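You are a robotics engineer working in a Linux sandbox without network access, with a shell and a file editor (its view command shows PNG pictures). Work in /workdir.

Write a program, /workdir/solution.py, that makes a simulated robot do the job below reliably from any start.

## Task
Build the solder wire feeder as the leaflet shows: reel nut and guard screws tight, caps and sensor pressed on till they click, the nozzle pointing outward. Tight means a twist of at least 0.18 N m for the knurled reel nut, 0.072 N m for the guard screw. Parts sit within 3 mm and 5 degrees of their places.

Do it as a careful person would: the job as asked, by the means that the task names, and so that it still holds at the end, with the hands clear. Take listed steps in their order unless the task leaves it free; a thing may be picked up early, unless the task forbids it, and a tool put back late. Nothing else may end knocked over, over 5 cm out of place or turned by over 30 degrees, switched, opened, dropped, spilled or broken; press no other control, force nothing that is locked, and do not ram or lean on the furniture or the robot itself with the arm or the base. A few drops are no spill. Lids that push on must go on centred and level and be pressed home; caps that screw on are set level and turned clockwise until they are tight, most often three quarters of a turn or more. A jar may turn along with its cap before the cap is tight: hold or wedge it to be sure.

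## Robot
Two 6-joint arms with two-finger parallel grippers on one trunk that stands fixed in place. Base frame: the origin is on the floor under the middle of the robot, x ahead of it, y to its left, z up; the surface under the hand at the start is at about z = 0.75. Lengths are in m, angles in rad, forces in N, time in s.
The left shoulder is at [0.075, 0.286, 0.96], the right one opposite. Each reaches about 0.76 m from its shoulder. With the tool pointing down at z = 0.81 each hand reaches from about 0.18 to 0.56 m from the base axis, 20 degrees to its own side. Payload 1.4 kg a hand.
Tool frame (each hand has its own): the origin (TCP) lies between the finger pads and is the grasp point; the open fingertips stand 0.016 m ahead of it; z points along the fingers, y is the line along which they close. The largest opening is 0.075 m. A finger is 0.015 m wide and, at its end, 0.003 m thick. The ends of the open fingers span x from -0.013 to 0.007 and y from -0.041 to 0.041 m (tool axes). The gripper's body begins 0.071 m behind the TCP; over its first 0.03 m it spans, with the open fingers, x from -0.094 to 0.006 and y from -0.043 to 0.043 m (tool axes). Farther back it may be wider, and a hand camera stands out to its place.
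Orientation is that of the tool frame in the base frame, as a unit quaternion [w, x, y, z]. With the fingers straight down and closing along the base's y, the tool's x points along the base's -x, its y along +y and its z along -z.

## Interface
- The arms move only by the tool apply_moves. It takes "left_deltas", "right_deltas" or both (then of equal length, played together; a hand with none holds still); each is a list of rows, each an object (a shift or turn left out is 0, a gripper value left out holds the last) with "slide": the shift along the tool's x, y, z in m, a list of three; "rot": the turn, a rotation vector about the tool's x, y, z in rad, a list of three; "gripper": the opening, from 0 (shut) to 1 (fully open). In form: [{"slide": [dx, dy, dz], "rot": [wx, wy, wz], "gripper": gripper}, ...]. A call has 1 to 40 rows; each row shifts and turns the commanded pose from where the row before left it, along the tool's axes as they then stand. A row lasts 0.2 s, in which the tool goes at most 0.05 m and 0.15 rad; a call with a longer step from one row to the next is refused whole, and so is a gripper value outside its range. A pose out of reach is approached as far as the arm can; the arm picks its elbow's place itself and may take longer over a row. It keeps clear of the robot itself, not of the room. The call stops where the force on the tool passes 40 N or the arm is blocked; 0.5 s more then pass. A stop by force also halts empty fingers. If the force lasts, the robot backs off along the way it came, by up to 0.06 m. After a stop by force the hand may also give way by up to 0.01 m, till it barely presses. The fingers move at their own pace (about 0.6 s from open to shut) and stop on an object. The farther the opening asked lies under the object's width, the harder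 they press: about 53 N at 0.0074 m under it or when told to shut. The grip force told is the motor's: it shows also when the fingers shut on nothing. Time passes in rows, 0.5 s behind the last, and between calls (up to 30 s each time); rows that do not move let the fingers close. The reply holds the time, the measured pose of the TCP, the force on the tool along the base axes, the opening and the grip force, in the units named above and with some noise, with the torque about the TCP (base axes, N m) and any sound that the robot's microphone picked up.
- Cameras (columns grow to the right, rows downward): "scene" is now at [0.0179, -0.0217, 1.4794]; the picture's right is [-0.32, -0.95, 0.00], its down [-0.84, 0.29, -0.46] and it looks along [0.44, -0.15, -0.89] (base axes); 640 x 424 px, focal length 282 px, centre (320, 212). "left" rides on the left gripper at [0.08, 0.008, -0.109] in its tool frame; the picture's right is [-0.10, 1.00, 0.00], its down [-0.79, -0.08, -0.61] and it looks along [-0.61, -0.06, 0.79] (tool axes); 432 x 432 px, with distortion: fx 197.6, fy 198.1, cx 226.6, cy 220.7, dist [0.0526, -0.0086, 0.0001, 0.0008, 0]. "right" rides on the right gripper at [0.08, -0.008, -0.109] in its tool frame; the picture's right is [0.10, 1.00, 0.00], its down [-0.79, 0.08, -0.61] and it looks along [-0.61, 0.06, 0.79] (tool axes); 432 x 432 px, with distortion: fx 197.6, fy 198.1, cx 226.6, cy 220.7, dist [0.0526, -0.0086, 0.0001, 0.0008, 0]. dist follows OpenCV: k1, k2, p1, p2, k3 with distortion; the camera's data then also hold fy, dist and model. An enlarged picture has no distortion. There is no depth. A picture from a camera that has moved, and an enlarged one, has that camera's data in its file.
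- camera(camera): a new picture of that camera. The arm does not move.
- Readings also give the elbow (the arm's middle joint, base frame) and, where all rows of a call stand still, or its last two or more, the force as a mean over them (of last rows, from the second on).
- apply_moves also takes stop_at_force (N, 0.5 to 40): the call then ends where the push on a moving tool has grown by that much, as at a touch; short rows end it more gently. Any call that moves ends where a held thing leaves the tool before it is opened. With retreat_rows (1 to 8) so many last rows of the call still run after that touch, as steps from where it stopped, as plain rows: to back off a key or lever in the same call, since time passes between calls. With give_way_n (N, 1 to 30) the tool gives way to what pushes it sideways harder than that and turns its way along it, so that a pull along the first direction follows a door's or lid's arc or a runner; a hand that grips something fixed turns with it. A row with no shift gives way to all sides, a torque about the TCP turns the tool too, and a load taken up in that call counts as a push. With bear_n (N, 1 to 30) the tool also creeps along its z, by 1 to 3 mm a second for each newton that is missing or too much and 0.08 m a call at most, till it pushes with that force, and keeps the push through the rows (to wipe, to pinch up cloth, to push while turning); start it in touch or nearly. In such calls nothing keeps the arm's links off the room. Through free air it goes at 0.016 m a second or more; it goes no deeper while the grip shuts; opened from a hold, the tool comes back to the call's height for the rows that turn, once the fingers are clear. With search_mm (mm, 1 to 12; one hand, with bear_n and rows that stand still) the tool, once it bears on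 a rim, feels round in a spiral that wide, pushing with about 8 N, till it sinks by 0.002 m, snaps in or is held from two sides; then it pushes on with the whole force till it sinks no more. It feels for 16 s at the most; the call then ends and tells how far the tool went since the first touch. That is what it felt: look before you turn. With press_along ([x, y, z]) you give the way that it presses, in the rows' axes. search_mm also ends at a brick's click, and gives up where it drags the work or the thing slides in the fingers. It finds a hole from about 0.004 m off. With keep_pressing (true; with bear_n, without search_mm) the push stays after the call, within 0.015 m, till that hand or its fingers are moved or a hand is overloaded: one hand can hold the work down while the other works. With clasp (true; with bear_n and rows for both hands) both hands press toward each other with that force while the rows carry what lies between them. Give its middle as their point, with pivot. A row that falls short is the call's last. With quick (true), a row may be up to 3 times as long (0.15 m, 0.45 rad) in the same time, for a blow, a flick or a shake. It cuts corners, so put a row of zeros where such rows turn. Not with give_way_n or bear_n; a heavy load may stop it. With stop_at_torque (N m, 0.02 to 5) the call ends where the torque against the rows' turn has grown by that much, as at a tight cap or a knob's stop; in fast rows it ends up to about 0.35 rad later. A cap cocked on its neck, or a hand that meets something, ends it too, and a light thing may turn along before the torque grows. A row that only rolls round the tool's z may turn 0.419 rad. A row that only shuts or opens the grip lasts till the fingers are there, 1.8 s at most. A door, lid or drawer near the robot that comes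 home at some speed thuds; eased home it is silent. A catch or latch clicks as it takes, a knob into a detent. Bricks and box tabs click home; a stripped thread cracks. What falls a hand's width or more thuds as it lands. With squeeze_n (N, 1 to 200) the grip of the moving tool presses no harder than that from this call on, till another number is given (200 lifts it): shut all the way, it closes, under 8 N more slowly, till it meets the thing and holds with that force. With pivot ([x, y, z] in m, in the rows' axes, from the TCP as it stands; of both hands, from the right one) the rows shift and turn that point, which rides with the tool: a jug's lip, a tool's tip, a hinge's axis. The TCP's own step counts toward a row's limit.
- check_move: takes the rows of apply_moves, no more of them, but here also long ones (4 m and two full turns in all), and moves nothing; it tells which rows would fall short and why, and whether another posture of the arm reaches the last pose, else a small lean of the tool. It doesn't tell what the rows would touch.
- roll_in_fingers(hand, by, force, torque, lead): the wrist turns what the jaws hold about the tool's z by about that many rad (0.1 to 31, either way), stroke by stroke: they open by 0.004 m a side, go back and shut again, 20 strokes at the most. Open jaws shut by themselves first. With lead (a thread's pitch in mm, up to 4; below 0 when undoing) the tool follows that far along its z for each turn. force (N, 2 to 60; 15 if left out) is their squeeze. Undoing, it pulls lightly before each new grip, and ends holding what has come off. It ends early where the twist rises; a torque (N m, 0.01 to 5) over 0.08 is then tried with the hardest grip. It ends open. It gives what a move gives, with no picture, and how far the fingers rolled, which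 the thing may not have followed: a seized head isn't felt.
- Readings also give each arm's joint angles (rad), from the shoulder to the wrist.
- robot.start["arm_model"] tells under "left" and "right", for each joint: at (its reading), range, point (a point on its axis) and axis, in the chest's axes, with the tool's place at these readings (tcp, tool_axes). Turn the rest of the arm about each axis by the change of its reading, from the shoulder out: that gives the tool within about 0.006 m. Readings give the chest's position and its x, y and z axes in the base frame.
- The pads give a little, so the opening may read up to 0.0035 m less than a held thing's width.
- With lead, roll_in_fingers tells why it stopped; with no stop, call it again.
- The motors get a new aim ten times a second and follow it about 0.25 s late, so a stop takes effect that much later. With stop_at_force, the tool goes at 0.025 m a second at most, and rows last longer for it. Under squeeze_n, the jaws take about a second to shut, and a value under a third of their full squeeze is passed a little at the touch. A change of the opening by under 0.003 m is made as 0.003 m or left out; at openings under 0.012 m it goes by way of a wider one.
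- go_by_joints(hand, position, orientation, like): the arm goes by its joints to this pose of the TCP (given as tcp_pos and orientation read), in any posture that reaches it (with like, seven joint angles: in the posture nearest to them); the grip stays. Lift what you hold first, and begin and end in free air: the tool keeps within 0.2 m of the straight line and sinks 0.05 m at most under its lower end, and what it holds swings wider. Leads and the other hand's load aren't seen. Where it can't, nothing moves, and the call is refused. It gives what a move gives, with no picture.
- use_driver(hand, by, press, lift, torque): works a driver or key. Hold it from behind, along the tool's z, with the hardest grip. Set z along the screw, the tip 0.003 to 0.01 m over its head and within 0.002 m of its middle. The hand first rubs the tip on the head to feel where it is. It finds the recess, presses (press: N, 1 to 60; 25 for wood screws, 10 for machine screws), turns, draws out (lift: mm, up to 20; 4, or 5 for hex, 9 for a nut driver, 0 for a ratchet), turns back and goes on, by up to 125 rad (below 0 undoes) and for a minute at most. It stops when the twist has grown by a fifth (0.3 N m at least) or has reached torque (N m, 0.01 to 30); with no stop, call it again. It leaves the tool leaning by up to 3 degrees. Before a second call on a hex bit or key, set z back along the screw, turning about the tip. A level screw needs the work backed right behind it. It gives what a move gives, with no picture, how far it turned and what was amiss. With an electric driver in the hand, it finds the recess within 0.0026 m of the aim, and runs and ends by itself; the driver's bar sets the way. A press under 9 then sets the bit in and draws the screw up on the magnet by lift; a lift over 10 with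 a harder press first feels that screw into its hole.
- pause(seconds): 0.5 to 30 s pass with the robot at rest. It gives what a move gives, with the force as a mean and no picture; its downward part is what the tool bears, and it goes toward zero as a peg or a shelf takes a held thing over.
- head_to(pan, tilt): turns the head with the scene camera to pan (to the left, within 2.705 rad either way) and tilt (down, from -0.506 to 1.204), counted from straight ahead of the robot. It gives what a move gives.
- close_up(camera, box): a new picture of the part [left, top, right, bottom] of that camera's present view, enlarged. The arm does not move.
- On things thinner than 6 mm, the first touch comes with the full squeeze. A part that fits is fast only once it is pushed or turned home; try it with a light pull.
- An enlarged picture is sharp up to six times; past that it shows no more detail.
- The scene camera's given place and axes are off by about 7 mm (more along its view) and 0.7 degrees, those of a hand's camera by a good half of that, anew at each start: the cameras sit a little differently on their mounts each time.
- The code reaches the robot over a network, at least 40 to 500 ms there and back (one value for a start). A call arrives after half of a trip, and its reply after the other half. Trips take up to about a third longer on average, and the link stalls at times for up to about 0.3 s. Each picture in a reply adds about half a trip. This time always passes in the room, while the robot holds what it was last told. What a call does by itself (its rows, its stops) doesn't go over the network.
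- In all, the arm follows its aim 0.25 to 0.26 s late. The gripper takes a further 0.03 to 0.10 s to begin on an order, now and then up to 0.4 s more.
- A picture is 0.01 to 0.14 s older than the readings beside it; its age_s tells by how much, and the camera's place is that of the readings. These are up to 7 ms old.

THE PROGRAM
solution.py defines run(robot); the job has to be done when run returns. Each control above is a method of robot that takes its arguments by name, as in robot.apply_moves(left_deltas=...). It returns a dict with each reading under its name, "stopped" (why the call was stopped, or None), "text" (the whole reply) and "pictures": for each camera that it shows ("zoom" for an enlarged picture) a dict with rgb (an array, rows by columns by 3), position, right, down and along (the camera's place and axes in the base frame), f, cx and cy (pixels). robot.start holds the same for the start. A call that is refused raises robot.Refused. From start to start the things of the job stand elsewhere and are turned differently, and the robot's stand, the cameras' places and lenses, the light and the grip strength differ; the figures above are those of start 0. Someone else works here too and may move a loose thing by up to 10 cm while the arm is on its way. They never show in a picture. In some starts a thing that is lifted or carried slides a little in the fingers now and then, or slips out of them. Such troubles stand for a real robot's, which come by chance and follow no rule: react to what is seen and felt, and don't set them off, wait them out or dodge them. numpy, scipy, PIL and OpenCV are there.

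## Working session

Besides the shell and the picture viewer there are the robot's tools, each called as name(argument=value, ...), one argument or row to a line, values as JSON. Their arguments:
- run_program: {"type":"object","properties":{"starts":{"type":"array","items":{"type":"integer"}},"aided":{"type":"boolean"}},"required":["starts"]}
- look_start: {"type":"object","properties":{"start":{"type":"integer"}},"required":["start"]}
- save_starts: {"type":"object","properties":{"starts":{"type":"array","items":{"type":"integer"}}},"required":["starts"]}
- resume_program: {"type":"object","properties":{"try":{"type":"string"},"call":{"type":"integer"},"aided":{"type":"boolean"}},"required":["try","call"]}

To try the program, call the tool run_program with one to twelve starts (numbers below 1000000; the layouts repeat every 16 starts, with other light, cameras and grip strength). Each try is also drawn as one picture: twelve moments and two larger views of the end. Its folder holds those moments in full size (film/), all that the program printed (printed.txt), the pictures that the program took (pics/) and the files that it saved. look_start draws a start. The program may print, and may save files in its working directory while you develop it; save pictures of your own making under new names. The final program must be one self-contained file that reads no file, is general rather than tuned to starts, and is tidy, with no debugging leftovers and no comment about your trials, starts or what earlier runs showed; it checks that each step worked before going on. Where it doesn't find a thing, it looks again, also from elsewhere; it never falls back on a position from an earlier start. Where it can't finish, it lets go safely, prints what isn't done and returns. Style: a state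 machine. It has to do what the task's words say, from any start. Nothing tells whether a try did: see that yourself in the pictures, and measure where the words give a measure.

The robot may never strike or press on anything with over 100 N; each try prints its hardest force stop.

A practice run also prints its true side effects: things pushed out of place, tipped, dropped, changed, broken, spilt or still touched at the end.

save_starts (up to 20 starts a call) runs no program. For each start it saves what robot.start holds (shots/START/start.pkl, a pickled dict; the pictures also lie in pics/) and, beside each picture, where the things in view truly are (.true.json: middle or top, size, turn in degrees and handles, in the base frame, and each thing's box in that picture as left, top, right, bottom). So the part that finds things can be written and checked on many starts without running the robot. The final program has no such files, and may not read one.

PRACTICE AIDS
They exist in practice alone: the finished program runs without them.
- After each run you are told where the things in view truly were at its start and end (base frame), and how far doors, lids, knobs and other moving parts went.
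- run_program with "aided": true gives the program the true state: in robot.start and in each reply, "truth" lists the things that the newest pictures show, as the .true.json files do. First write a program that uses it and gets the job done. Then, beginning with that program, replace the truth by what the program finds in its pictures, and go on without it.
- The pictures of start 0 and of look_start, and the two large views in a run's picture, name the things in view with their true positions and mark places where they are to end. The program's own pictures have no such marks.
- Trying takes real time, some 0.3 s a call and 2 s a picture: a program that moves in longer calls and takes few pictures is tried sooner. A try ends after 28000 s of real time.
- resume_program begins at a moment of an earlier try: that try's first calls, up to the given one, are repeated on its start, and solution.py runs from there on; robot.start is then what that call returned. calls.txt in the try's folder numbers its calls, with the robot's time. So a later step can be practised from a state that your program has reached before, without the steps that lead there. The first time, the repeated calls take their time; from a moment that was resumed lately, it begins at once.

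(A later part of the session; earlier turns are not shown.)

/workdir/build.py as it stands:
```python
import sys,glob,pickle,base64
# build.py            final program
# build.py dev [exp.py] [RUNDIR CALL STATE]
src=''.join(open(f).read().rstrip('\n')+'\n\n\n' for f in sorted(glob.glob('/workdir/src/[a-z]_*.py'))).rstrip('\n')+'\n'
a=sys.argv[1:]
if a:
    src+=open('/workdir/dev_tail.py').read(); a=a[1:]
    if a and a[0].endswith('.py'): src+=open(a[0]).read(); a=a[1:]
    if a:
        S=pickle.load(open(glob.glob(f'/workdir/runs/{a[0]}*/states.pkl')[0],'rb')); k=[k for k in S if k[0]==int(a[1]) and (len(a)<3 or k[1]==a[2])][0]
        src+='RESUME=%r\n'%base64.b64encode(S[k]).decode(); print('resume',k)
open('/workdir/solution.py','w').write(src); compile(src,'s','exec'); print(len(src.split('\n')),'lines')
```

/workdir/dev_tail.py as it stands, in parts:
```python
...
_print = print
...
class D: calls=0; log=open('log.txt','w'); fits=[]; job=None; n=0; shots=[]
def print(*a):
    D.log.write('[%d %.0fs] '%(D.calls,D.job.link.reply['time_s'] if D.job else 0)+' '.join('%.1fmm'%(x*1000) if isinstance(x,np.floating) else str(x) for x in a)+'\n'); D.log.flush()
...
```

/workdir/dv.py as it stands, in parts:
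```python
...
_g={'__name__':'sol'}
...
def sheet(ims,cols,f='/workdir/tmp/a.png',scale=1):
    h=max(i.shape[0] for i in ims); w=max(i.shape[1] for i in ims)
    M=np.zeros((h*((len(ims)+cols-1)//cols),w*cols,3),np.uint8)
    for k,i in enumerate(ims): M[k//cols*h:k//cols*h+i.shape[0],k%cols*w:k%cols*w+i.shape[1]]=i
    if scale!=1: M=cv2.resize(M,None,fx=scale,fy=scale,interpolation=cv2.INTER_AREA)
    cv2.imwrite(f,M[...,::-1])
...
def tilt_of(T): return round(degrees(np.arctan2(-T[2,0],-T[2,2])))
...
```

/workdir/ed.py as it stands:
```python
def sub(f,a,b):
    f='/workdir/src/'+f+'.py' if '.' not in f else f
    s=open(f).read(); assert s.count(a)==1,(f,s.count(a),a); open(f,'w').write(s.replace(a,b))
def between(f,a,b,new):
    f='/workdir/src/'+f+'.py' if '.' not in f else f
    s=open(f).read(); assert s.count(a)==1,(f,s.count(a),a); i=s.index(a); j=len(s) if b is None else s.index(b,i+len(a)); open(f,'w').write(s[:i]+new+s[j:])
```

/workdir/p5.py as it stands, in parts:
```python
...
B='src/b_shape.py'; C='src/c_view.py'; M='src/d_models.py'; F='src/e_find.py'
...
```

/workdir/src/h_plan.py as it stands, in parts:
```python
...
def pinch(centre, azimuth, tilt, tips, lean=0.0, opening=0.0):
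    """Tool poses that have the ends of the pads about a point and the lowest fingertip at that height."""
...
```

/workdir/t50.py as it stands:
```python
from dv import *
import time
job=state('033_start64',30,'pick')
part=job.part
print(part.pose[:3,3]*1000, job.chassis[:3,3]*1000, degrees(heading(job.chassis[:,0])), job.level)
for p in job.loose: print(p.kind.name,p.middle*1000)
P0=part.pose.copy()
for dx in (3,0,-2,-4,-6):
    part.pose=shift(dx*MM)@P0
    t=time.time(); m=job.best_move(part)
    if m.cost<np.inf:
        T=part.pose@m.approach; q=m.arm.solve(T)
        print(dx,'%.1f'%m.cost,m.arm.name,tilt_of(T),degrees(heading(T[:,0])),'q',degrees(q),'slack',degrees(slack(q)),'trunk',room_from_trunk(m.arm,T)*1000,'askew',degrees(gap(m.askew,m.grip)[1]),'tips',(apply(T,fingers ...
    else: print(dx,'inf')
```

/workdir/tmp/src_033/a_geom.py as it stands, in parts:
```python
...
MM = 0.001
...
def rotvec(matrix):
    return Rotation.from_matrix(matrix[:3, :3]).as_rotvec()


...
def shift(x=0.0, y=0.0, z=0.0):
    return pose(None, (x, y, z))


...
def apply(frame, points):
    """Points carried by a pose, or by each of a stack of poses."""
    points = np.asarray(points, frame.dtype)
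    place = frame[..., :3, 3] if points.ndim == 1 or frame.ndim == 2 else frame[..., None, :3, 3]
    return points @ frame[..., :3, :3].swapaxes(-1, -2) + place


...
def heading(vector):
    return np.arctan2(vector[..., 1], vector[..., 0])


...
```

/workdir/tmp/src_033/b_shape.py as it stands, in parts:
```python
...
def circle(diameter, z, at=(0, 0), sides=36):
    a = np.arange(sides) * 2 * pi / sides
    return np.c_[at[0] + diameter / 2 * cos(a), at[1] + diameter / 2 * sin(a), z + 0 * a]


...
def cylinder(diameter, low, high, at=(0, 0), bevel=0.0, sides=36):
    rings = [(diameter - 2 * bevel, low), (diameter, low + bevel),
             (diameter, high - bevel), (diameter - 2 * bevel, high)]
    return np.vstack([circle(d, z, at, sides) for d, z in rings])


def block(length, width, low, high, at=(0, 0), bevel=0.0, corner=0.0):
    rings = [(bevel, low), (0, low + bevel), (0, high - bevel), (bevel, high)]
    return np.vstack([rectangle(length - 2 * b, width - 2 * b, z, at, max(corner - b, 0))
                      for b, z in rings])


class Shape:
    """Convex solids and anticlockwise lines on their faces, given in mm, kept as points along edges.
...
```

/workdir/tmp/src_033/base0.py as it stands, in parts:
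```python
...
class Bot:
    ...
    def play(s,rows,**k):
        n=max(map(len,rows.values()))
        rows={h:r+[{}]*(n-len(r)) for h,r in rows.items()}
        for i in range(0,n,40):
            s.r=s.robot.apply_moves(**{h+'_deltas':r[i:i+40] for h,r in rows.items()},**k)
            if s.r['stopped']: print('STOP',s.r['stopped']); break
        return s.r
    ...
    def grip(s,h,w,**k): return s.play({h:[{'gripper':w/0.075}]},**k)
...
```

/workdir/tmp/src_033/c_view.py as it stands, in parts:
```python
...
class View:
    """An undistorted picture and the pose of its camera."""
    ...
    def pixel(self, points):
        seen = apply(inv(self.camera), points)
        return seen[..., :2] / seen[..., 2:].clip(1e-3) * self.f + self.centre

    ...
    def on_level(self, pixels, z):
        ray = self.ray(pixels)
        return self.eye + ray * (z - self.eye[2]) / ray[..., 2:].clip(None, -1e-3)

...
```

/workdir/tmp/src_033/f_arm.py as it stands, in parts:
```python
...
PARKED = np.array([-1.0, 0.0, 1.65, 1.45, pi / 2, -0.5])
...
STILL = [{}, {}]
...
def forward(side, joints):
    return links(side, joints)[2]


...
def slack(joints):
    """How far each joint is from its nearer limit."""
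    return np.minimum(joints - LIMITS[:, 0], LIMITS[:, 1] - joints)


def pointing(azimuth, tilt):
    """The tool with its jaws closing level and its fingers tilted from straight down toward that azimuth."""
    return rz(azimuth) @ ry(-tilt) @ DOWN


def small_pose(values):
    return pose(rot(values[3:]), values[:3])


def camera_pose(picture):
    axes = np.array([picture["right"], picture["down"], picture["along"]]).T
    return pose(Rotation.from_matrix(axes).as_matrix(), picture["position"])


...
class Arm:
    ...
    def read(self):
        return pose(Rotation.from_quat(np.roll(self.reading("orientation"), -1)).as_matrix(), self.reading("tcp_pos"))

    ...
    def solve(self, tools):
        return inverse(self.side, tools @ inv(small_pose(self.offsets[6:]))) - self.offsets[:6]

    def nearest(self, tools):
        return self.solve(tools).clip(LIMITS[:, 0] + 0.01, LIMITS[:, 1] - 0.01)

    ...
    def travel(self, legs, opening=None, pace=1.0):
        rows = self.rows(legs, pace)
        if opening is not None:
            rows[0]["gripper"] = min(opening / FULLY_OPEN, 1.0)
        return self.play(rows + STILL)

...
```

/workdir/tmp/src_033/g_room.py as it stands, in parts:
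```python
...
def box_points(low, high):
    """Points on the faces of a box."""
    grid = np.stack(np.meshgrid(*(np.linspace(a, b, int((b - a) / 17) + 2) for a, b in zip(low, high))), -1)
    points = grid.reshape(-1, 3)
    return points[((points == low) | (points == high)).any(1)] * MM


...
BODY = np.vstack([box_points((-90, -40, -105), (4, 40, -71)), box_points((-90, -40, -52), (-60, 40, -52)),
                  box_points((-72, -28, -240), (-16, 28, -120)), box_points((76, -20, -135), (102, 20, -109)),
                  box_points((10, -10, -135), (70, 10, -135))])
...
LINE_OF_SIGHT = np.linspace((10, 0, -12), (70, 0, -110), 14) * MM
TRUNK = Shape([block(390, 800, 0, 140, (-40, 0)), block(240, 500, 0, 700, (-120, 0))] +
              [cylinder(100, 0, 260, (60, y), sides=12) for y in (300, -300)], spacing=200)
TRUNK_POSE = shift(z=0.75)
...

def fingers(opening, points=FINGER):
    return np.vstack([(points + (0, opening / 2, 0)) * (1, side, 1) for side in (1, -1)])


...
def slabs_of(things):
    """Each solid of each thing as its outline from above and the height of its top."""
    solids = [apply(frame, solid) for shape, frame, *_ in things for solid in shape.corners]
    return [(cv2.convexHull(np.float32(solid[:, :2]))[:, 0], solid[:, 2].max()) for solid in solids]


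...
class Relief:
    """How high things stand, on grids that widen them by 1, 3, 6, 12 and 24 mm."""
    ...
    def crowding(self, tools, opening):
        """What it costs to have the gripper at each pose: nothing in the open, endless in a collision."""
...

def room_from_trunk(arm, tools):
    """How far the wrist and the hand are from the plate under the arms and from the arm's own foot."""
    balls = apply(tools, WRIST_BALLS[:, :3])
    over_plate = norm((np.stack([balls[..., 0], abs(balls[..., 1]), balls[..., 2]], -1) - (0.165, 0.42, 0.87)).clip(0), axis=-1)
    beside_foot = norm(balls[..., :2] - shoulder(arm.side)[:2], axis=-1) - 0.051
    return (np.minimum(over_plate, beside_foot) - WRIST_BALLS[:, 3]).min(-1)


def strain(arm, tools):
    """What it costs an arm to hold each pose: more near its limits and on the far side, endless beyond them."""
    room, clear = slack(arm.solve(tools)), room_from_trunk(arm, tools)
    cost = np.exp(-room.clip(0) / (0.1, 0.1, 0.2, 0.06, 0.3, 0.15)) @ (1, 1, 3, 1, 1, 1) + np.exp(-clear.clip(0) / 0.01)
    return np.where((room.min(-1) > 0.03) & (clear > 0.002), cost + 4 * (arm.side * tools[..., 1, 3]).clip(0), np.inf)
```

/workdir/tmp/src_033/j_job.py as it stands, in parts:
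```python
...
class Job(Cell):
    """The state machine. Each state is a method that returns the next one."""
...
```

View /workdir/tmp/a.png

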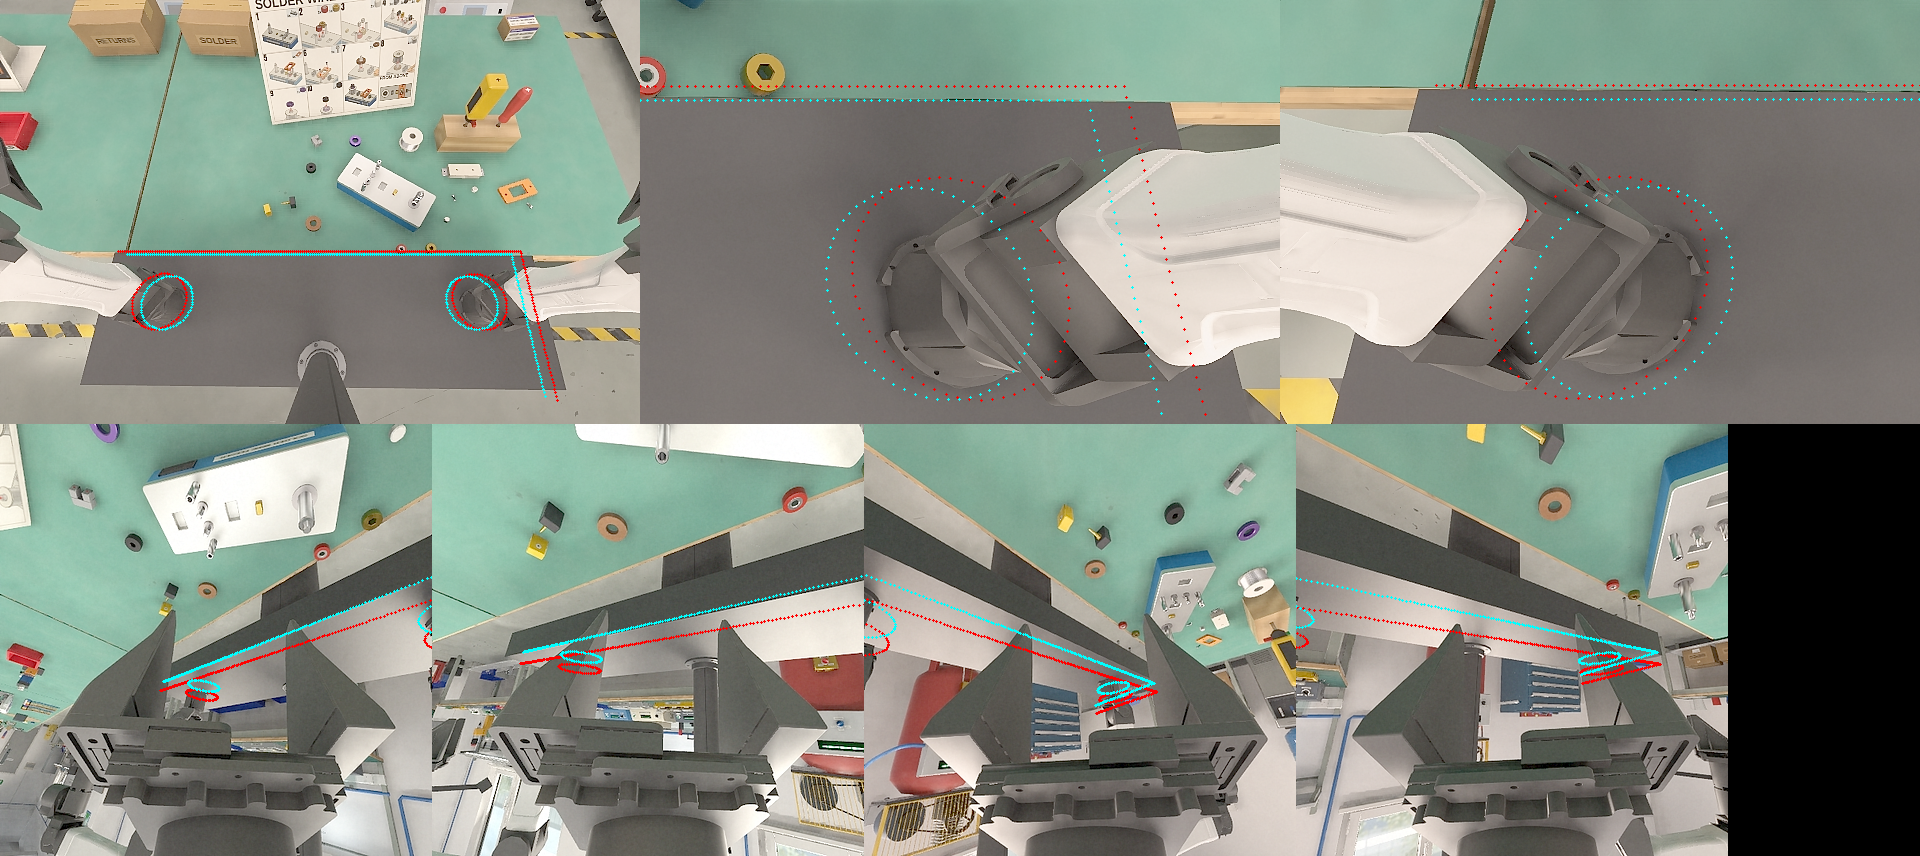

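```bash
cd /workdir; export OMP_NUM_THREADS=1; cat > t53.py <<'E'
from dv import *
from scipy.optimize import least_squares
P=pickle.load(open('runs/034_start64/plate.pkl','rb')); ims=[]
W=dict(pinch=(.199,-.191,.762),drive=(.202,-.263,.762),disc=(.265,.023,.758),nut=(.421,.032,.765),collar=(.51,-.09,.76))
obs={3:dict(pinch=(322,551),drive=(372,519),disc=(207,591),nut=(134,543),collar=(104,430)),5:dict(disc=(1096,569),nut=(1174,513),collar=(1248,531),pinch=(1123,626),drive=(1136,634)),
     6:dict(disc=(1555,505),pinch=(1612,585),drive=(1634,595))}
rays=[]
def edge(v,pts):
    out=[]
    for (x,y0,y1) in pts:
        col=v.rgb[y0:y1,x-2:x+3].mean((1,2)); d=np.abs(np.diff(col)); out.append((x,y0+d.argmax()+.5))
    return np.array(out)
for k,o in obs.items():
    p=P[k]; off=np.array([(k-3)*432,424]); X=np.array([W[n] for n in o]); px=np.array(list(o.values()))-off
    r=least_squares(lambda s:np.r_[(View(p,p['cam']@small_pose(s)).pixel(X)-px).ravel(),s[:3]/.004,s[3:]/.05],np.zeros(6))
    v=View(p,p['cam']@small_pose(r.x)); print(k,r.x[:3]*1000,degrees(r.x[3:]),np.abs(r.fun[:px.size]).max())
    im=np.uint8(255*(p['rgb']/255.)**.6).copy(); im=cv2.resize(im,None,fx=1.5,fy=1.5)
    for (x,z),c in (((.151,.89),(255,0,0)),((.156,.87),(255,255,0)),((.161,.85),(0,255,255))):
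        L=np.linspace((x,-.42,z),(x,.42,z),60); s=apply(inv(v.camera),L)
        for q in v.pixel(L[s[:,2]>.03]): cv2.circle(im,tuple(np.int32(1.5*q.clip(-999,9999))),1,c,-1)
    ims.append(im)
sheet(ims,3)
for k,x in ((1,(50,250,450)),(2,(200,400,600))):
    v=View(P[k],camera_pose(P[k])); e=edge(v,[(u,80,120) for u in x]); print([v.on_level(e,z)[:,0]*1000 for z in (.89,.87,.85)])
v=View(P[1],camera_pose(P[1])); print(v.on_level(np.array([[124.,72]]),.762)*1000,[v.on_level(np.array([[529.,101]]),z)*1000 for z in (.89,.87,.85)])
v=View(P[2],camera_pose(P[2])); print([v.on_level(np.array([[139.,89]]),z)*1000 for z in (.89,.87,.85)])
E
python t53.py
```

```text
3 [ 0.2  4.4 -4.3] [ 1.2  0.8 -0.9] 1.899755294180551
5 [-3.4  1.4 -2.5] [-1.9  0.7 -4.3] 1.054438268271781
6 [-7.6 -1.  -5.5] [-2.4  1.  -4.6] 1.278773450718461
[array([149.9, 149.5, 148.1]), array([154.6, 154.2, 152.7]), array([159.3, 158.9, 157.4])]
[array([154.5, 153.6, 152.7]), array([159.4, 158.4, 157.5]), array([164.2, 163.2, 162.2])]
[[ 195.3 -270.7  762. ]] [array([[ 147.9, -420.5,  890. ]]), array([[ 152.5, -435. ,  870. ]]), array([[ 157.1, -449.4,  850. ]])]
[array([[153.2, 408.1, 890. ]]), array([[158. , 422.1, 870. ]]), array([[162.9, 436.1, 850. ]])]
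```

View /workdir/tmp/a.png

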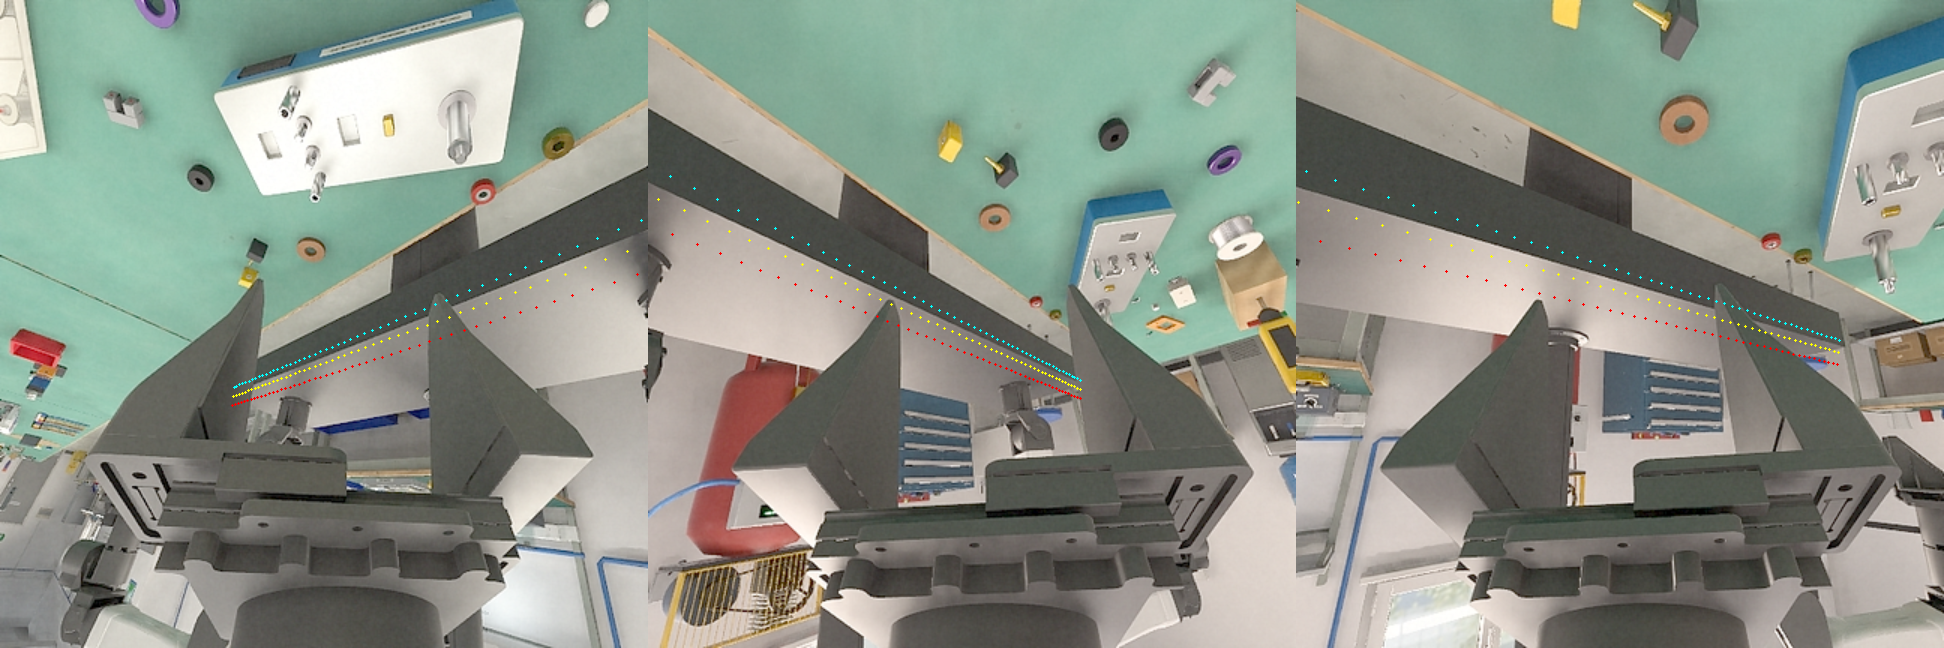

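```bash
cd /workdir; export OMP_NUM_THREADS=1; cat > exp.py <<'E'
def run(robot):
    job=Job(robot); D.job=job; a=job.arms[0]; random=np.random.default_rng(int(a.read[0,3]*1e4)); out=[]
    rows = {arm.name + "_deltas": arm.rows([np.linspace(arm.joints, PARKED, 30)]) for arm in job.arms}
    count = max(map(len, rows.values()))
    job.link("apply_moves", **{key: some + [{}] * (count - len(some)) for key, some in rows.items()})
    a.aim=a.read; a.travel([np.linspace(a.joints,a.nearest(shift(.3,-.19,.98)@pointing(0,0)),20)]); t0=time.time()
    for opening in (.035,.06):
      a.grip(opening); a.play(STILL); n=len(out)
      while len(out)<n+150:
        T=pinch(np.array([random.uniform(.185,.27),random.uniform(-.45,.05),.7575]),random.uniform(-2.4,2.8),random.uniform(-.55,.8),.752)
        G=np.array([shift(z=h)@T for h in (.16,.1,.06,.03,0)])
        if slack(a.solve(G)).min()<0.05 or not -.06<room_from_trunk(a,T[None])[0]<.012: continue
        way=forward(1,np.linspace(a.joints,a.solve(G[0]),6)[1:-1]); rows=[]; cur=a.aim
        for g in [*way,*G]:
            s=inv(cur)@g; cur=g; rows.append({"slide":s[:3,3].tolist(),"rot":rotvec(s).tolist()})
        out.append((opening,G,robot.check_move(right_deltas=rows)['text']))
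    pickle.dump(out,open('cm.pkl','wb')); _print(len(out),time.time()-t0)
E
python build.py dev exp.py
```

```text
2484 lines
```

run_program(
  starts=[64,67],
)

```text
start 64: the program ran to its end; ended at 59 s after 306 calls; force stops 0; side effects: none; picture: runs/035_start64/film.png
truly, at the start (base frame, m): feeder chassis middle [0.345, -0.157, 0.806], turned 57.0 degrees; brake disc middle [0.265, 0.023, 0.754], turned 34.0 degrees; solder wire reel middle [0.506, -0.242, 0.768], turned 106.0 degrees; reel collar middle [0.51, -0.09, 0.755], turned -80.0 degrees; drive roller middle [0.202, -0.263, 0.756], turned 149.0 degrees; pinch roller middle [0.199, -0.191, 0.756], turned 81.0 degrees; inlet guide middle [0.296, 0.139, 0.764], turned -72.0 degrees; outlet nozzle middle [0.316, 0.088, 0.764], turned 99.0 degrees; roller guard middle [0.359, -0.509, 0.754], turned -161.0 degrees; knurled reel nut middle [0.421, 0.032, 0.757], turned 78.0 degrees; roller cap middle [0.277, -0.313, 0.755], turned 87.0 degrees; roller cap middle [0.362, -0.398, 0.755], turned 100.0 degrees; wire sensor middle [0.507, 0.018, 0.758], turned 120.0 degrees; guard screw middle [0.318, -0.531, 0.753], turned 127.0 degrees; guard screw middle [0.338, -0.341, 0.753], turned 145.0 degrees; electric cross screwdriver middle [0.514, -0.37, 0.909], turned -90.0 degrees
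truly, at the end (base frame, m): feeder chassis middle [0.345, -0.157, 0.806], turned 57.0 degrees; brake disc middle [0.265, 0.023, 0.754], turned 34.0 degrees; solder wire reel middle [0.506, -0.242, 0.768], turned 106.0 degrees; reel collar middle [0.51, -0.09, 0.755], turned -80.0 degrees; drive roller middle [0.202, -0.263, 0.756], turned 149.0 degrees; pinch roller middle [0.199, -0.191, 0.756], turned 81.0 degrees; inlet guide middle [0.296, 0.139, 0.764], turned -72.0 degrees; outlet nozzle middle [0.316, 0.088, 0.764], turned 99.0 degrees; roller guard middle [0.359, -0.509, 0.754], turned -161.0 degrees; knurled reel nut middle [0.421, 0.032, 0.757], turned 78.0 degrees; roller cap middle [0.277, -0.313, 0.755], turned 87.0 degrees; roller cap middle [0.362, -0.398, 0.755], turned 100.0 degrees; wire sensor middle [0.507, 0.018, 0.758], turned 120.0 degrees; guard screw middle [0.318, -0.531, 0.753], turned 127.0 degrees; guard screw middle [0.338, -0.341, 0.753], turned 145.0 degrees; electric cross screwdriver middle [0.514, -0.37, 0.909], turned -90.0 degrees
300 113.88754463195801

start 67: the program ran to its end; ended at 108 s after 306 calls; force stops 0; side effects: none; picture: runs/035_start67/film.png
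truly, at the start (base frame, m): feeder chassis middle [0.445, -0.145, 0.806], turned -1.0 degrees; brake disc middle [0.354, 0.034, 0.754], turned 12.0 degrees; solder wire reel middle [0.484, 0.037, 0.768], turned 86.0 degrees; reel collar middle [0.359, -0.037, 0.755], turned -1.0 degrees; drive roller middle [0.296, -0.375, 0.756], turned -90.0 degrees; pinch roller middle [0.494, -0.229, 0.756], turned 65.0 degrees; inlet guide middle [0.456, 0.246, 0.764], turned -26.0 degrees; outlet nozzle middle [0.539, 0.154, 0.764], turned 64.0 degrees; roller guard middle [0.241, -0.409, 0.754], turned -5.0 degrees; knurled reel nut middle [0.269, -0.009, 0.757], turned 165.0 degrees; roller cap middle [0.362, -0.265, 0.755], turned -124.0 degrees; roller cap middle [0.422, -0.433, 0.755], turned -102.0 degrees; wire sensor middle [0.368, 0.105, 0.758], turned 51.0 degrees; guard screw middle [0.224, -0.17, 0.753], turned 109.0 degrees; guard screw middle [0.413, 0.051, 0.753], turned 123.0 degrees; electric cross screwdriver middle [0.514, -0.32, 0.909], turned -90.0 degrees
truly, at the end (base frame, m): feeder chassis middle [0.445, -0.145, 0.806], turned -1.0 degrees; brake disc middle [0.354, 0.034, 0.754], turned 12.0 degrees; solder wire reel middle [0.484, 0.037, 0.768], turned 86.0 degrees; reel collar middle [0.359, -0.037, 0.755], turned -1.0 degrees; drive roller middle [0.296, -0.375, 0.756], turned -90.0 degrees; pinch roller middle [0.494, -0.229, 0.756], turned 65.0 degrees; inlet guide middle [0.456, 0.246, 0.764], turned -26.0 degrees; outlet nozzle middle [0.539, 0.154, 0.764], turned 64.0 degrees; roller guard middle [0.241, -0.409, 0.754], turned -5.0 degrees; knurled reel nut middle [0.269, -0.009, 0.757], turned 165.0 degrees; roller cap middle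 [0.362, -0.265, 0.755], turned -124.0 degrees; roller cap middle [0.422, -0.433, 0.755], turned -102.0 degrees; wire sensor middle [0.368, 0.105, 0.758], turned 51.0 degrees; guard screw middle [0.224, -0.17, 0.753], turned 109.0 degrees; guard screw middle [0.413, 0.051, 0.753], turned 123.0 degrees; electric cross screwdriver middle [0.514, -0.32, 0.909], turned -90.0 degrees
300 159.27680134773254
```

```bash
cd /workdir; export OMP_NUM_THREADS=1; cat > t52.py <<'E'
from dv import *
import re
out=sum((pickle.load(open(f'runs/035_start{s}/cm.pkl','rb')) for s in (64,67)),[])
print(Counter(re.sub(r'[\d.]+','N',o[2])[:110] for o in out).most_common(6))
print([o[2] for o in out if 'body' in o[2]][3])
R=[]
for op,G,text in out:
    short={int(r):(why,float(d),float(a)) for r,why,d,a in re.findall(r'row (\d+): ([^;]*); short by ([\d.]+) m and ([\d.]+)',text)}
    first=min(short,default=99)
    if first<5: continue
    for k in range(5):
        if k+5<=first: R.append((op,G[k],k+5==first,short.get(k+5,('',0,0))))
pickle.dump(R,open('tmp/cm.pkl','wb')); print(len(R),sum(r[2] for r in R),Counter(r[3][0] for r in R))
def plate(P): return norm((np.stack([P[...,0],abs(P[...,1]),P[...,2]],-1)-(.16,.435,.86)).clip(0),axis=-1)
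def foot(P): return np.hypot((norm(P[...,:2]-(.06,-.3),axis=-1)-.045).clip(0),(P[...,2]-1.0).clip(0))
T=np.array([r[1] for r in R]); bad=np.array([r[2] for r in R]); room=room_from_trunk(type('A',(),{'side':1}),T)
for lo in range(-60,30,10): m=(room>=lo*MM)&(room<lo*MM+.01); print(lo,m.sum(),bad[m].sum())
nb=len(BODY); cam=BODY[:,0]>.009
sets=dict(body=BODY[~cam&(BODY[:,2]>-.11)],wrist=BODY[~cam&(BODY[:,2]<-.11)],cam=BODY[cam])
Dd={k:plate(apply(T,v)).min(1) for k,v in sets.items()}; Dd.update({k+'_foot':foot(apply(T,v)).min(1) for k,v in sets.items()})
Dd['fing']=np.array([plate(apply(r[1],fingers(r[0]))).min() for r in R])
print(list(Dd))
for k,v in Dd.items(): print(k,'good low',np.sort(v[~bad])[:12]*1000)
M=np.array(list(Dd.values())).T*1000
for i in np.flatnonzero(bad)[:45]: print(np.int32(M[i]),R[i][3][1:],tilt_of(T[i]),'az %d'%degrees(heading(-T[i][:,0])),np.int32(T[i][:3,3]*1000))
E
python t52.py
```

```text
[('every row is in reach', 305), ("right hand would fall short: row N, N (row N: the arm would meet the robot's body; short by N m and N rad; no ", 110), ("right hand would fall short: row N (row N: the arm would meet the robot's body; short by N m and N rad; no cle", 84), ("right hand would fall short: row N, N, N (row N: the arm would meet the robot's body; short by N m and N rad; ", 63), ("right hand would fall short: row N, N, N, N (row N: the arm would meet the robot's body; short by N m and N ra", 28), ("right hand would fall short: row N, N, N, N, N (row N: the arm would meet the robot's body; short by N m and N", 4)]
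right hand would fall short: row 7, 8, 9 (row 7: the arm would meet the robot's body; short by 0.009 m and 0.0 rad; no clear posture reaches the last pose from here; it does with the tool turned by [-0.244, 0.436, 0.122] rad about the base axes)
2661 295 Counter({'': 2366, "the arm would meet the robot's body": 295})
-60 8 1
-50 30 17
-40 72 37
-30 221 133
-20 257 65
-10 328 31
0 391 10
10 324 1
20 246 0
['body', 'wrist', 'cam', 'body_foot', 'wrist_foot', 'cam_foot', 'fing']
body good low [0.  0.  3.3 4.9 5.1 5.3 5.3 5.9 6.3 6.4 6.8 6.9]
wrist good low [15.  19.9 20.3 20.6 25.3 26.  26.3 27.6 29.9 30.8 31.3 31.8]
cam good low [0. 0. 0. 0. 0. 0. 0. 0. 0. 0. 0. 0.]
body_foot good low [34.1 37.8 38.9 39.2 40.  40.  40.1 44.6 45.2 46.5 47.1 47.7]
wrist_foot good low [46.1 47.  49.4 52.1 52.6 55.3 56.8 56.8 57.3 57.5 58.7 59.6]
cam_foot good low [0.  1.  1.  1.  1.2 1.9 2.2 3.3 3.3 5.1 5.5 6.3]
fing good low [0. 0. 0. 0. 0. 0. 0. 0. 0. 0. 0. 0.]
[ 22  45   0 162 119  65  20] (0.027, 0.0) 27 az 56 [ 244 -112  769]
[  5  33   0 205 171 103   0] (0.027, 0.0) 23 az 60 [220 -52 769]
[ 8 60 38 56 68 89  0] (0.027, 0.0) 5 az -78 [ 197 -265  798]
[ 34  87  36 193 177  94   0] (0.009, 0.0) 20 az 72 [196 -51 829]
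[ 81 134 101  73  91   6  28] (0.015, 0.0) 8 az -1 [ 195 -233  868]
[ 21  49   0 190 202 215  19] (0.009, 0.0) 13 az -25 [221 -72 769]
[ 20  47   0  97 102 105  19] (0.017, 0.0) 17 az -32 [ 229 -204  769]
[  1  54   0 141 101  40   0] (0.028, 0.0) 26 az 54 [ 204 -112  799]
[ 27  52   0 125  76  64  42] (0.033, 0.0) 38 az 11 [ 253 -144  799]
[ 14  73 101 111 123 158   0] (0.017, 0.0) 31 az -135 [ 199 -437  799]
[  0  42 111 202 215 253   8] (0.031, 0.0) 8 az 158 [239 -61 768]
[  2  55   0 218 182 117   0] (0.031, 0.0) 25 az 64 [201 -22 799]
[  0  51 110 147 159 178   6] (0.021, 0.0) -7 az 131 [ 254 -169  798]
[ 41  72   0 241 249 257  42] (0.015, 0.0) 43 az -14 [258 -18 828]
[ 35  88  39 246 258 268   3] (0.004, 0.0) 19 az -11 [187  11 829]
[ 23  46   0 141 140 121  31] (0.016, 0.0) 17 az -2 [ 217 -120  769]
[ 12  45   0 281 295 327  16] (0.03, 0.0) 38 az -31 [239  20 799]
[ 14  37   0 204 193 173  27] (0.031, 0.0) 24 az 9 [225 -37 769]
[ 35  90  77  46  58 100   0] (0.021, 0.0) 16 az -113 [ 193 -322  829]
[30 89 64 37 53 62  0] (0.035, 0.0) 7 az -64 [ 185 -289  828]
[ 77 130  89  95 105   0  23] (0.055, 0.0) 14 az -40 [ 202 -394  869]
[  5  32   0 268 234 166   0] (0.022, 0.0) 23 az 66 [217  22 769]
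[ 12  75  91 283 313 196   0] (0.026, 0.0) -13 az 72 [188  -8 828]
[  5  48  67  77 100  89   0] (0.023, 0.0) -9 az 93 [ 211 -253  798]
[ 48  68   0 136 117  45  61] (0.018, 0.0) 18 az -15 [ 249 -421  769]
[  6  60  68 125 162  83   0] (0.028, 0.0) -20 az -85 [ 199 -413  798]
[ 38  62   0 165 154 155  50] (0.022, 0.0) 33 az -6 [ 253 -101  799]
[38 90 61 47 60  2  1] (0.007, 0.0) 9 az 29 [ 187 -305  828]
[  3  52 100 120 136 144   1] (0.019, 0.0) -7 az 114 [ 240 -203  798]
[ 38  74   0 117 109 115  36] (0.009, 0.0) 40 az -12 [ 248 -157  829]
[ 77 131  85  94 101   0  36] (0.06, 0.0) 16 az 27 [ 212 -219  869]
[ 17  43   0 264 233 172  17] (0.028, 0.0) 23 az 44 [237  16 769]
[ 9 63 38 73 87 15  0] (0.014, 0.0) 5 az 50 [ 200 -253  798]
[ 10  41   0 207 199 106   1] (0.005, 0.0) 12 az 47 [215 -66 769]
[ 13  64  68 105 121 133   0] (0.006, 0.0) -16 az 46 [ 188 -441  798]
[ 41  69   0 127 127 133  44] (0.015, 0.0) 30 az -26 [ 260 -178  799]
[ 22  88  77 262 283 167   1] (0.005, 0.0) 0 az 75 [194 -14 828]
[ 2 30  0 65 40 16  0] (0.031, 0.0) 24 az 47 [ 220 -244  769]
[28 81 15 70 66 65  1] (0.004, 0.0) 30 az 86 [ 198 -180  829]
[  0  68 120  79  91 120   7] (0.004, 0.0) -14 az -120 [ 244 -309  828]
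[  8  61  31 202 206 104   0] (0.022, 0.0) 8 az 69 [201 -68 798]
[  0  50   0 145  93  46   0] (0.026, 0.0) 31 az 57 [ 209 -100  799]
[ 11  39   0 140 158 206   0] (0.013, 0.0) 17 az -61 [ 220 -121  769]
[  0  45  84 195 203 189   0] (0.03, 0.0) 11 az 116 [227 -67 769]
[ 39  63   0 115  99  13  43] (0.015, 0.0) 15 az -14 [ 239 -373  769]
```

```bash
cd /workdir; export OMP_NUM_THREADS=1; cat > t54.py <<'E'
from dv import *
from scipy.optimize import minimize
R=pickle.load(open('tmp/cm.pkl','rb')); T=np.array([r[1] for r in R]); bad=np.array([r[2] for r in R]); op=np.array([r[0] for r in R])*1000
def clear(p,parts=False):
    xf,zt,zb,fr,ft=p[:5]; B=p[5:].reshape(-1,4)
    P=np.zeros((len(T),2*len(B),3)); P[:,:len(B)]=B[:,:3]; P[:,len(B):]=B[:,:3]*(1,-1,1); 
    P[:,len(B)-2:len(B),1]+=op[:,None]/2; P[:,-2:,1]-=op[:,None]/2
    W=np.einsum('nij,nkj->nki',T[:,:3,:3],P)+T[:,None,:3,3]*1000
    d=np.stack([W[...,0]-xf,abs(W[...,1])-435,np.maximum(W[...,2]-zt,zb-W[...,2])],-1); pl=norm(d.clip(0),axis=-1)+d.max(-1).clip(None,0)
    fo=np.hypot((norm(W[...,:2]-(60,-300),axis=-1)-fr),(W[...,2]-ft).clip(0))
    c=np.minimum(pl,fo)-np.r_[B[:,3],B[:,3]]
    return c if parts else c.min(1)
p0=np.r_[160,860,810,45,1100, 89,0,-122,30, -70,30,-75,30, -15,30,-80,25, -44,0,-150,45, 30,0,-120,25, -20,5,-35,30, 0,0,5,12]
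w=np.r_[5,5,15,10,50,[12]*28]
def loss(p,s):
    c=clear(p); return np.logaddexp(0,np.where(bad,c,-c)/s).sum()+.5*(((p-p0)/w)**2).sum()
p=p0.astype(float)
for s in (6,3,1.5): 
    p=minimize(loss,p,args=(s,),method='L-BFGS-B',options=dict(maxiter=60,eps=1e-3)).x; c=clear(p); print(s,loss(p,s),'bad>0',np.sort(c[bad])[::-1][:10],'good<0',np.sort(c[~bad])[:10])
print(p[:5]); print(p[5:].reshape(-1,4)); print(Counter(clear(p,True)[bad].argmin(1)%7))
E
time python t54.py
```

```text
6 310.52207633956164 bad>0 [20.6 20.3 18.7 14.5 13.3 12.9 12.9 12.7 12.5 11.5] good<0 [-15.  -13.8 -13.  -11.3 -10.7 -10.   -8.7  -7.8  -5.7  -4.5]
3 274.26397558487065 bad>0 [18.1 17.8 15.7 11.9 10.9 10.4 10.1  8.5  8.3  8.1] good<0 [-15.9 -13.4 -12.6 -12.1 -11.1 -10.6 -10.3  -8.   -7.9  -6.6]
1.5 319.35707376810944 bad>0 [19.7 15.5 14.6 14.   9.4  8.7  8.2  8.1  8.   7.7] good<0 [-9.4 -8.9 -7.  -6.8 -6.2 -6.  -5.4 -5.1 -4.6 -4.4]
[ 166.7  853.7  822.2   52.9 1100. ]
[[ 100.3    0.  -120.    11.3]
 [ -87.7   32.6  -52.7   10.1]
 [ -15.4   22.3  -79.4   17.2]
 [ -43.9    0.  -150.    44.8]
 [  15.     0.  -110.7    5. ]
 [ -19.5  -13.8  -47.5   38.8]
 [  -0.1   -5.2   14.3    6.3]]
Counter({np.int64(0): 126, np.int64(5): 120, np.int64(1): 37, np.int64(6): 12})
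real	1m26.303s
user	1m18.415s
sys	0m7.856s
```

```bash
cd /workdir; export OMP_NUM_THREADS=1; cat > t55.py <<'E'
from dv import *
import dv
R=pickle.load(open('tmp/cm.pkl','rb')); T=np.array([r[1] for r in R]); bad=np.array([r[2] for r in R]); op=np.array([r[0] for r in R])
base=[box_points((-90, -40, -105), (4, 40, -71)), box_points((-90, -40, -52), (-60, 40, -52)),box_points((-72, -28, -240), (-16, 28, -120)),box_points((10, -10, -135), (70, 10, -135))]
for xf,top,foot,cam in ((155,890,100,((76,-20,-135),(102,20,-109))),(160,860,100,((76,-20,-135),(102,20,-109))),(165,862,100,((76,-20,-135),(110,20,-104))),(167,865,110,((76,-20,-135),(110,20,-104))),(168,865,116,((76,-20,-135),(112,20,-104))),(170,868,120,((76,-20,-135),(112,20,-104)))):
    dv._g['BODY']=np.vstack(base+[box_points(*cam)])
    TR=Shape([block(390,880,0,top-750,(xf-195,0)),block(240,500,0,700,(-120,0))]+[cylinder(foot,0,260,(60,y),sides=12) for y in (300,-300)],spacing=200)
    rel=Relief(.70,slabs_of([(TR,TRUNK_POSE)])); c=np.zeros(len(T))
    for o in (.035,.06): c[op==o]=rel.crowding(T[op==o],o)
    print(xf,top,foot,'bad free',(bad&(c<np.inf)).sum(),'bad cheap',(bad&(c<2)).sum(),'good blocked',(~bad&(c==np.inf)).sum(),'of',(~bad).sum())
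for i in np.flatnonzero(bad&(c<np.inf)): print(c[i],op[i],R[i][3][1:],tilt_of(T[i]),'az %d'%degrees(heading(-T[i][:,0])),np.int32(T[i][:3,3]*1000))
E
python t55.py
```

```text
155 890 100 bad free 20 bad cheap 5 good blocked 407 of 2366
160 860 100 bad free 27 bad cheap 16 good blocked 172 of 2366
165 862 100 bad free 4 bad cheap 0 good blocked 348 of 2366
167 865 110 bad free 2 bad cheap 0 good blocked 414 of 2366
168 865 116 bad free 1 bad cheap 0 good blocked 475 of 2366
170 868 120 bad free 1 bad cheap 0 good blocked 610 of 2366
2.3 0.035 (0.013, 0.017) 9 az -2 [ 188 -322  928]
```

```bash
cd /workdir; export OMP_NUM_THREADS=1; cat > tmp/e1.py <<'E'
from ed import *
f='g_room'
sub(f,'box_points((76, -20, -135), (102, 20, -109))','box_points((76, -20, -135), (110, 20, -104))')
between(f,'TRUNK = Shape(','\n\ndef fingers','''TRUNK = Shape([block(390, 880, 0, 112, (-30, 0)), block(240, 500, 0, 700, (-120, 0))] +
              [cylinder(112, 0, 270, (60, y), sides=12) for y in (300, -300)], spacing=200)
TRUNK_POSE = shift(z=0.75)
''')
between(f,'def room_from_trunk','def strain','')
between(f,'    room, clear = slack(arm.solve(tools))',None,'''    room = slack(arm.solve(tools))
    cost = np.exp(-room.clip(0) / (0.1, 0.1, 0.2, 0.06, 0.3, 0.15)) @ (1, 1, 3, 1, 1, 1)
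    return np.where(room.min(-1) > 0.03, cost + 4 * (arm.side * tools[..., 1, 3]).clip(0), np.inf)
''')
E
PYTHONPATH=. python tmp/e1.py; grep -n "room_from_trunk\|WRIST_BALLS" src/*; sed -i "s/,'trunk',room_from_trunk(m.arm,T)\*1000//; s/'askew',degrees(gap(m.askew,m.grip)\[1\])/'askew',m.askew is not None and degrees(gap(m.askew,m.grip)[1])/; s/for dx in (3,0,-2,-4,-6)/for dx in (6,3,0,-2,-4,-6,-9)/" t50.py; python t50.py | tail -7
```

```text
6 0.9 right -10 -135.0007122224535 q [ 37.6  22.7 136.2  31.3  88.7  -4.7] slack [ 88.5  95.2  38.7  56.6  86.7 113.3] askew False tips 2.0715457689323147 0.024 0.35296010971069336
3 1.9 right -10 -135.0007122224535 q [ 38.   22.4 136.8  31.1  88.6  -4.3] slack [ 88.1  95.6  38.2  56.9  86.6 113.7] askew False tips 2.0715457689323147 0.024 0.32090258598327637
0 3.7 right 0 164.99999943280955 q [ 26.6  10.8 150.3  19.1  87.6  44.2] slack [95.3 98.8 24.6 68.8 85.6 73.7] askew False tips 2.068301362646241 0.024 0.4209933280944824
-2 1.7 right 0 164.99999943280955 q [ 26.8  10.5 150.7  19.   87.6  44.5] slack [95.6 98.5 24.2 68.9 85.6 73.5] askew False tips 2.068301362646241 0.024 0.2347402572631836
-4 1.7 right 0 164.99999943280955 q [ 27.1  10.2 151.2  18.9  87.6  44.8] slack [95.8 98.2 23.8 69.  85.6 73.2] askew False tips 2.068301362646241 0.024 0.24753022193908691
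-6 1.7 right 0 164.99999943280955 q [ 27.4   9.9 151.6  18.8  87.6  45. ] slack [96.1 97.9 23.4 69.1 85.6 72.9] askew False tips 2.068301362646241 0.024 0.23164749145507812
-9 1.7 right 0 179.99999903716454 q [ 30.3  10.7 150.6  19.1  87.6  33. ] slack [95.7 98.6 24.4 68.9 85.6 85. ] askew False tips 2.0685240359593626 0.024 0.2963833808898926
```

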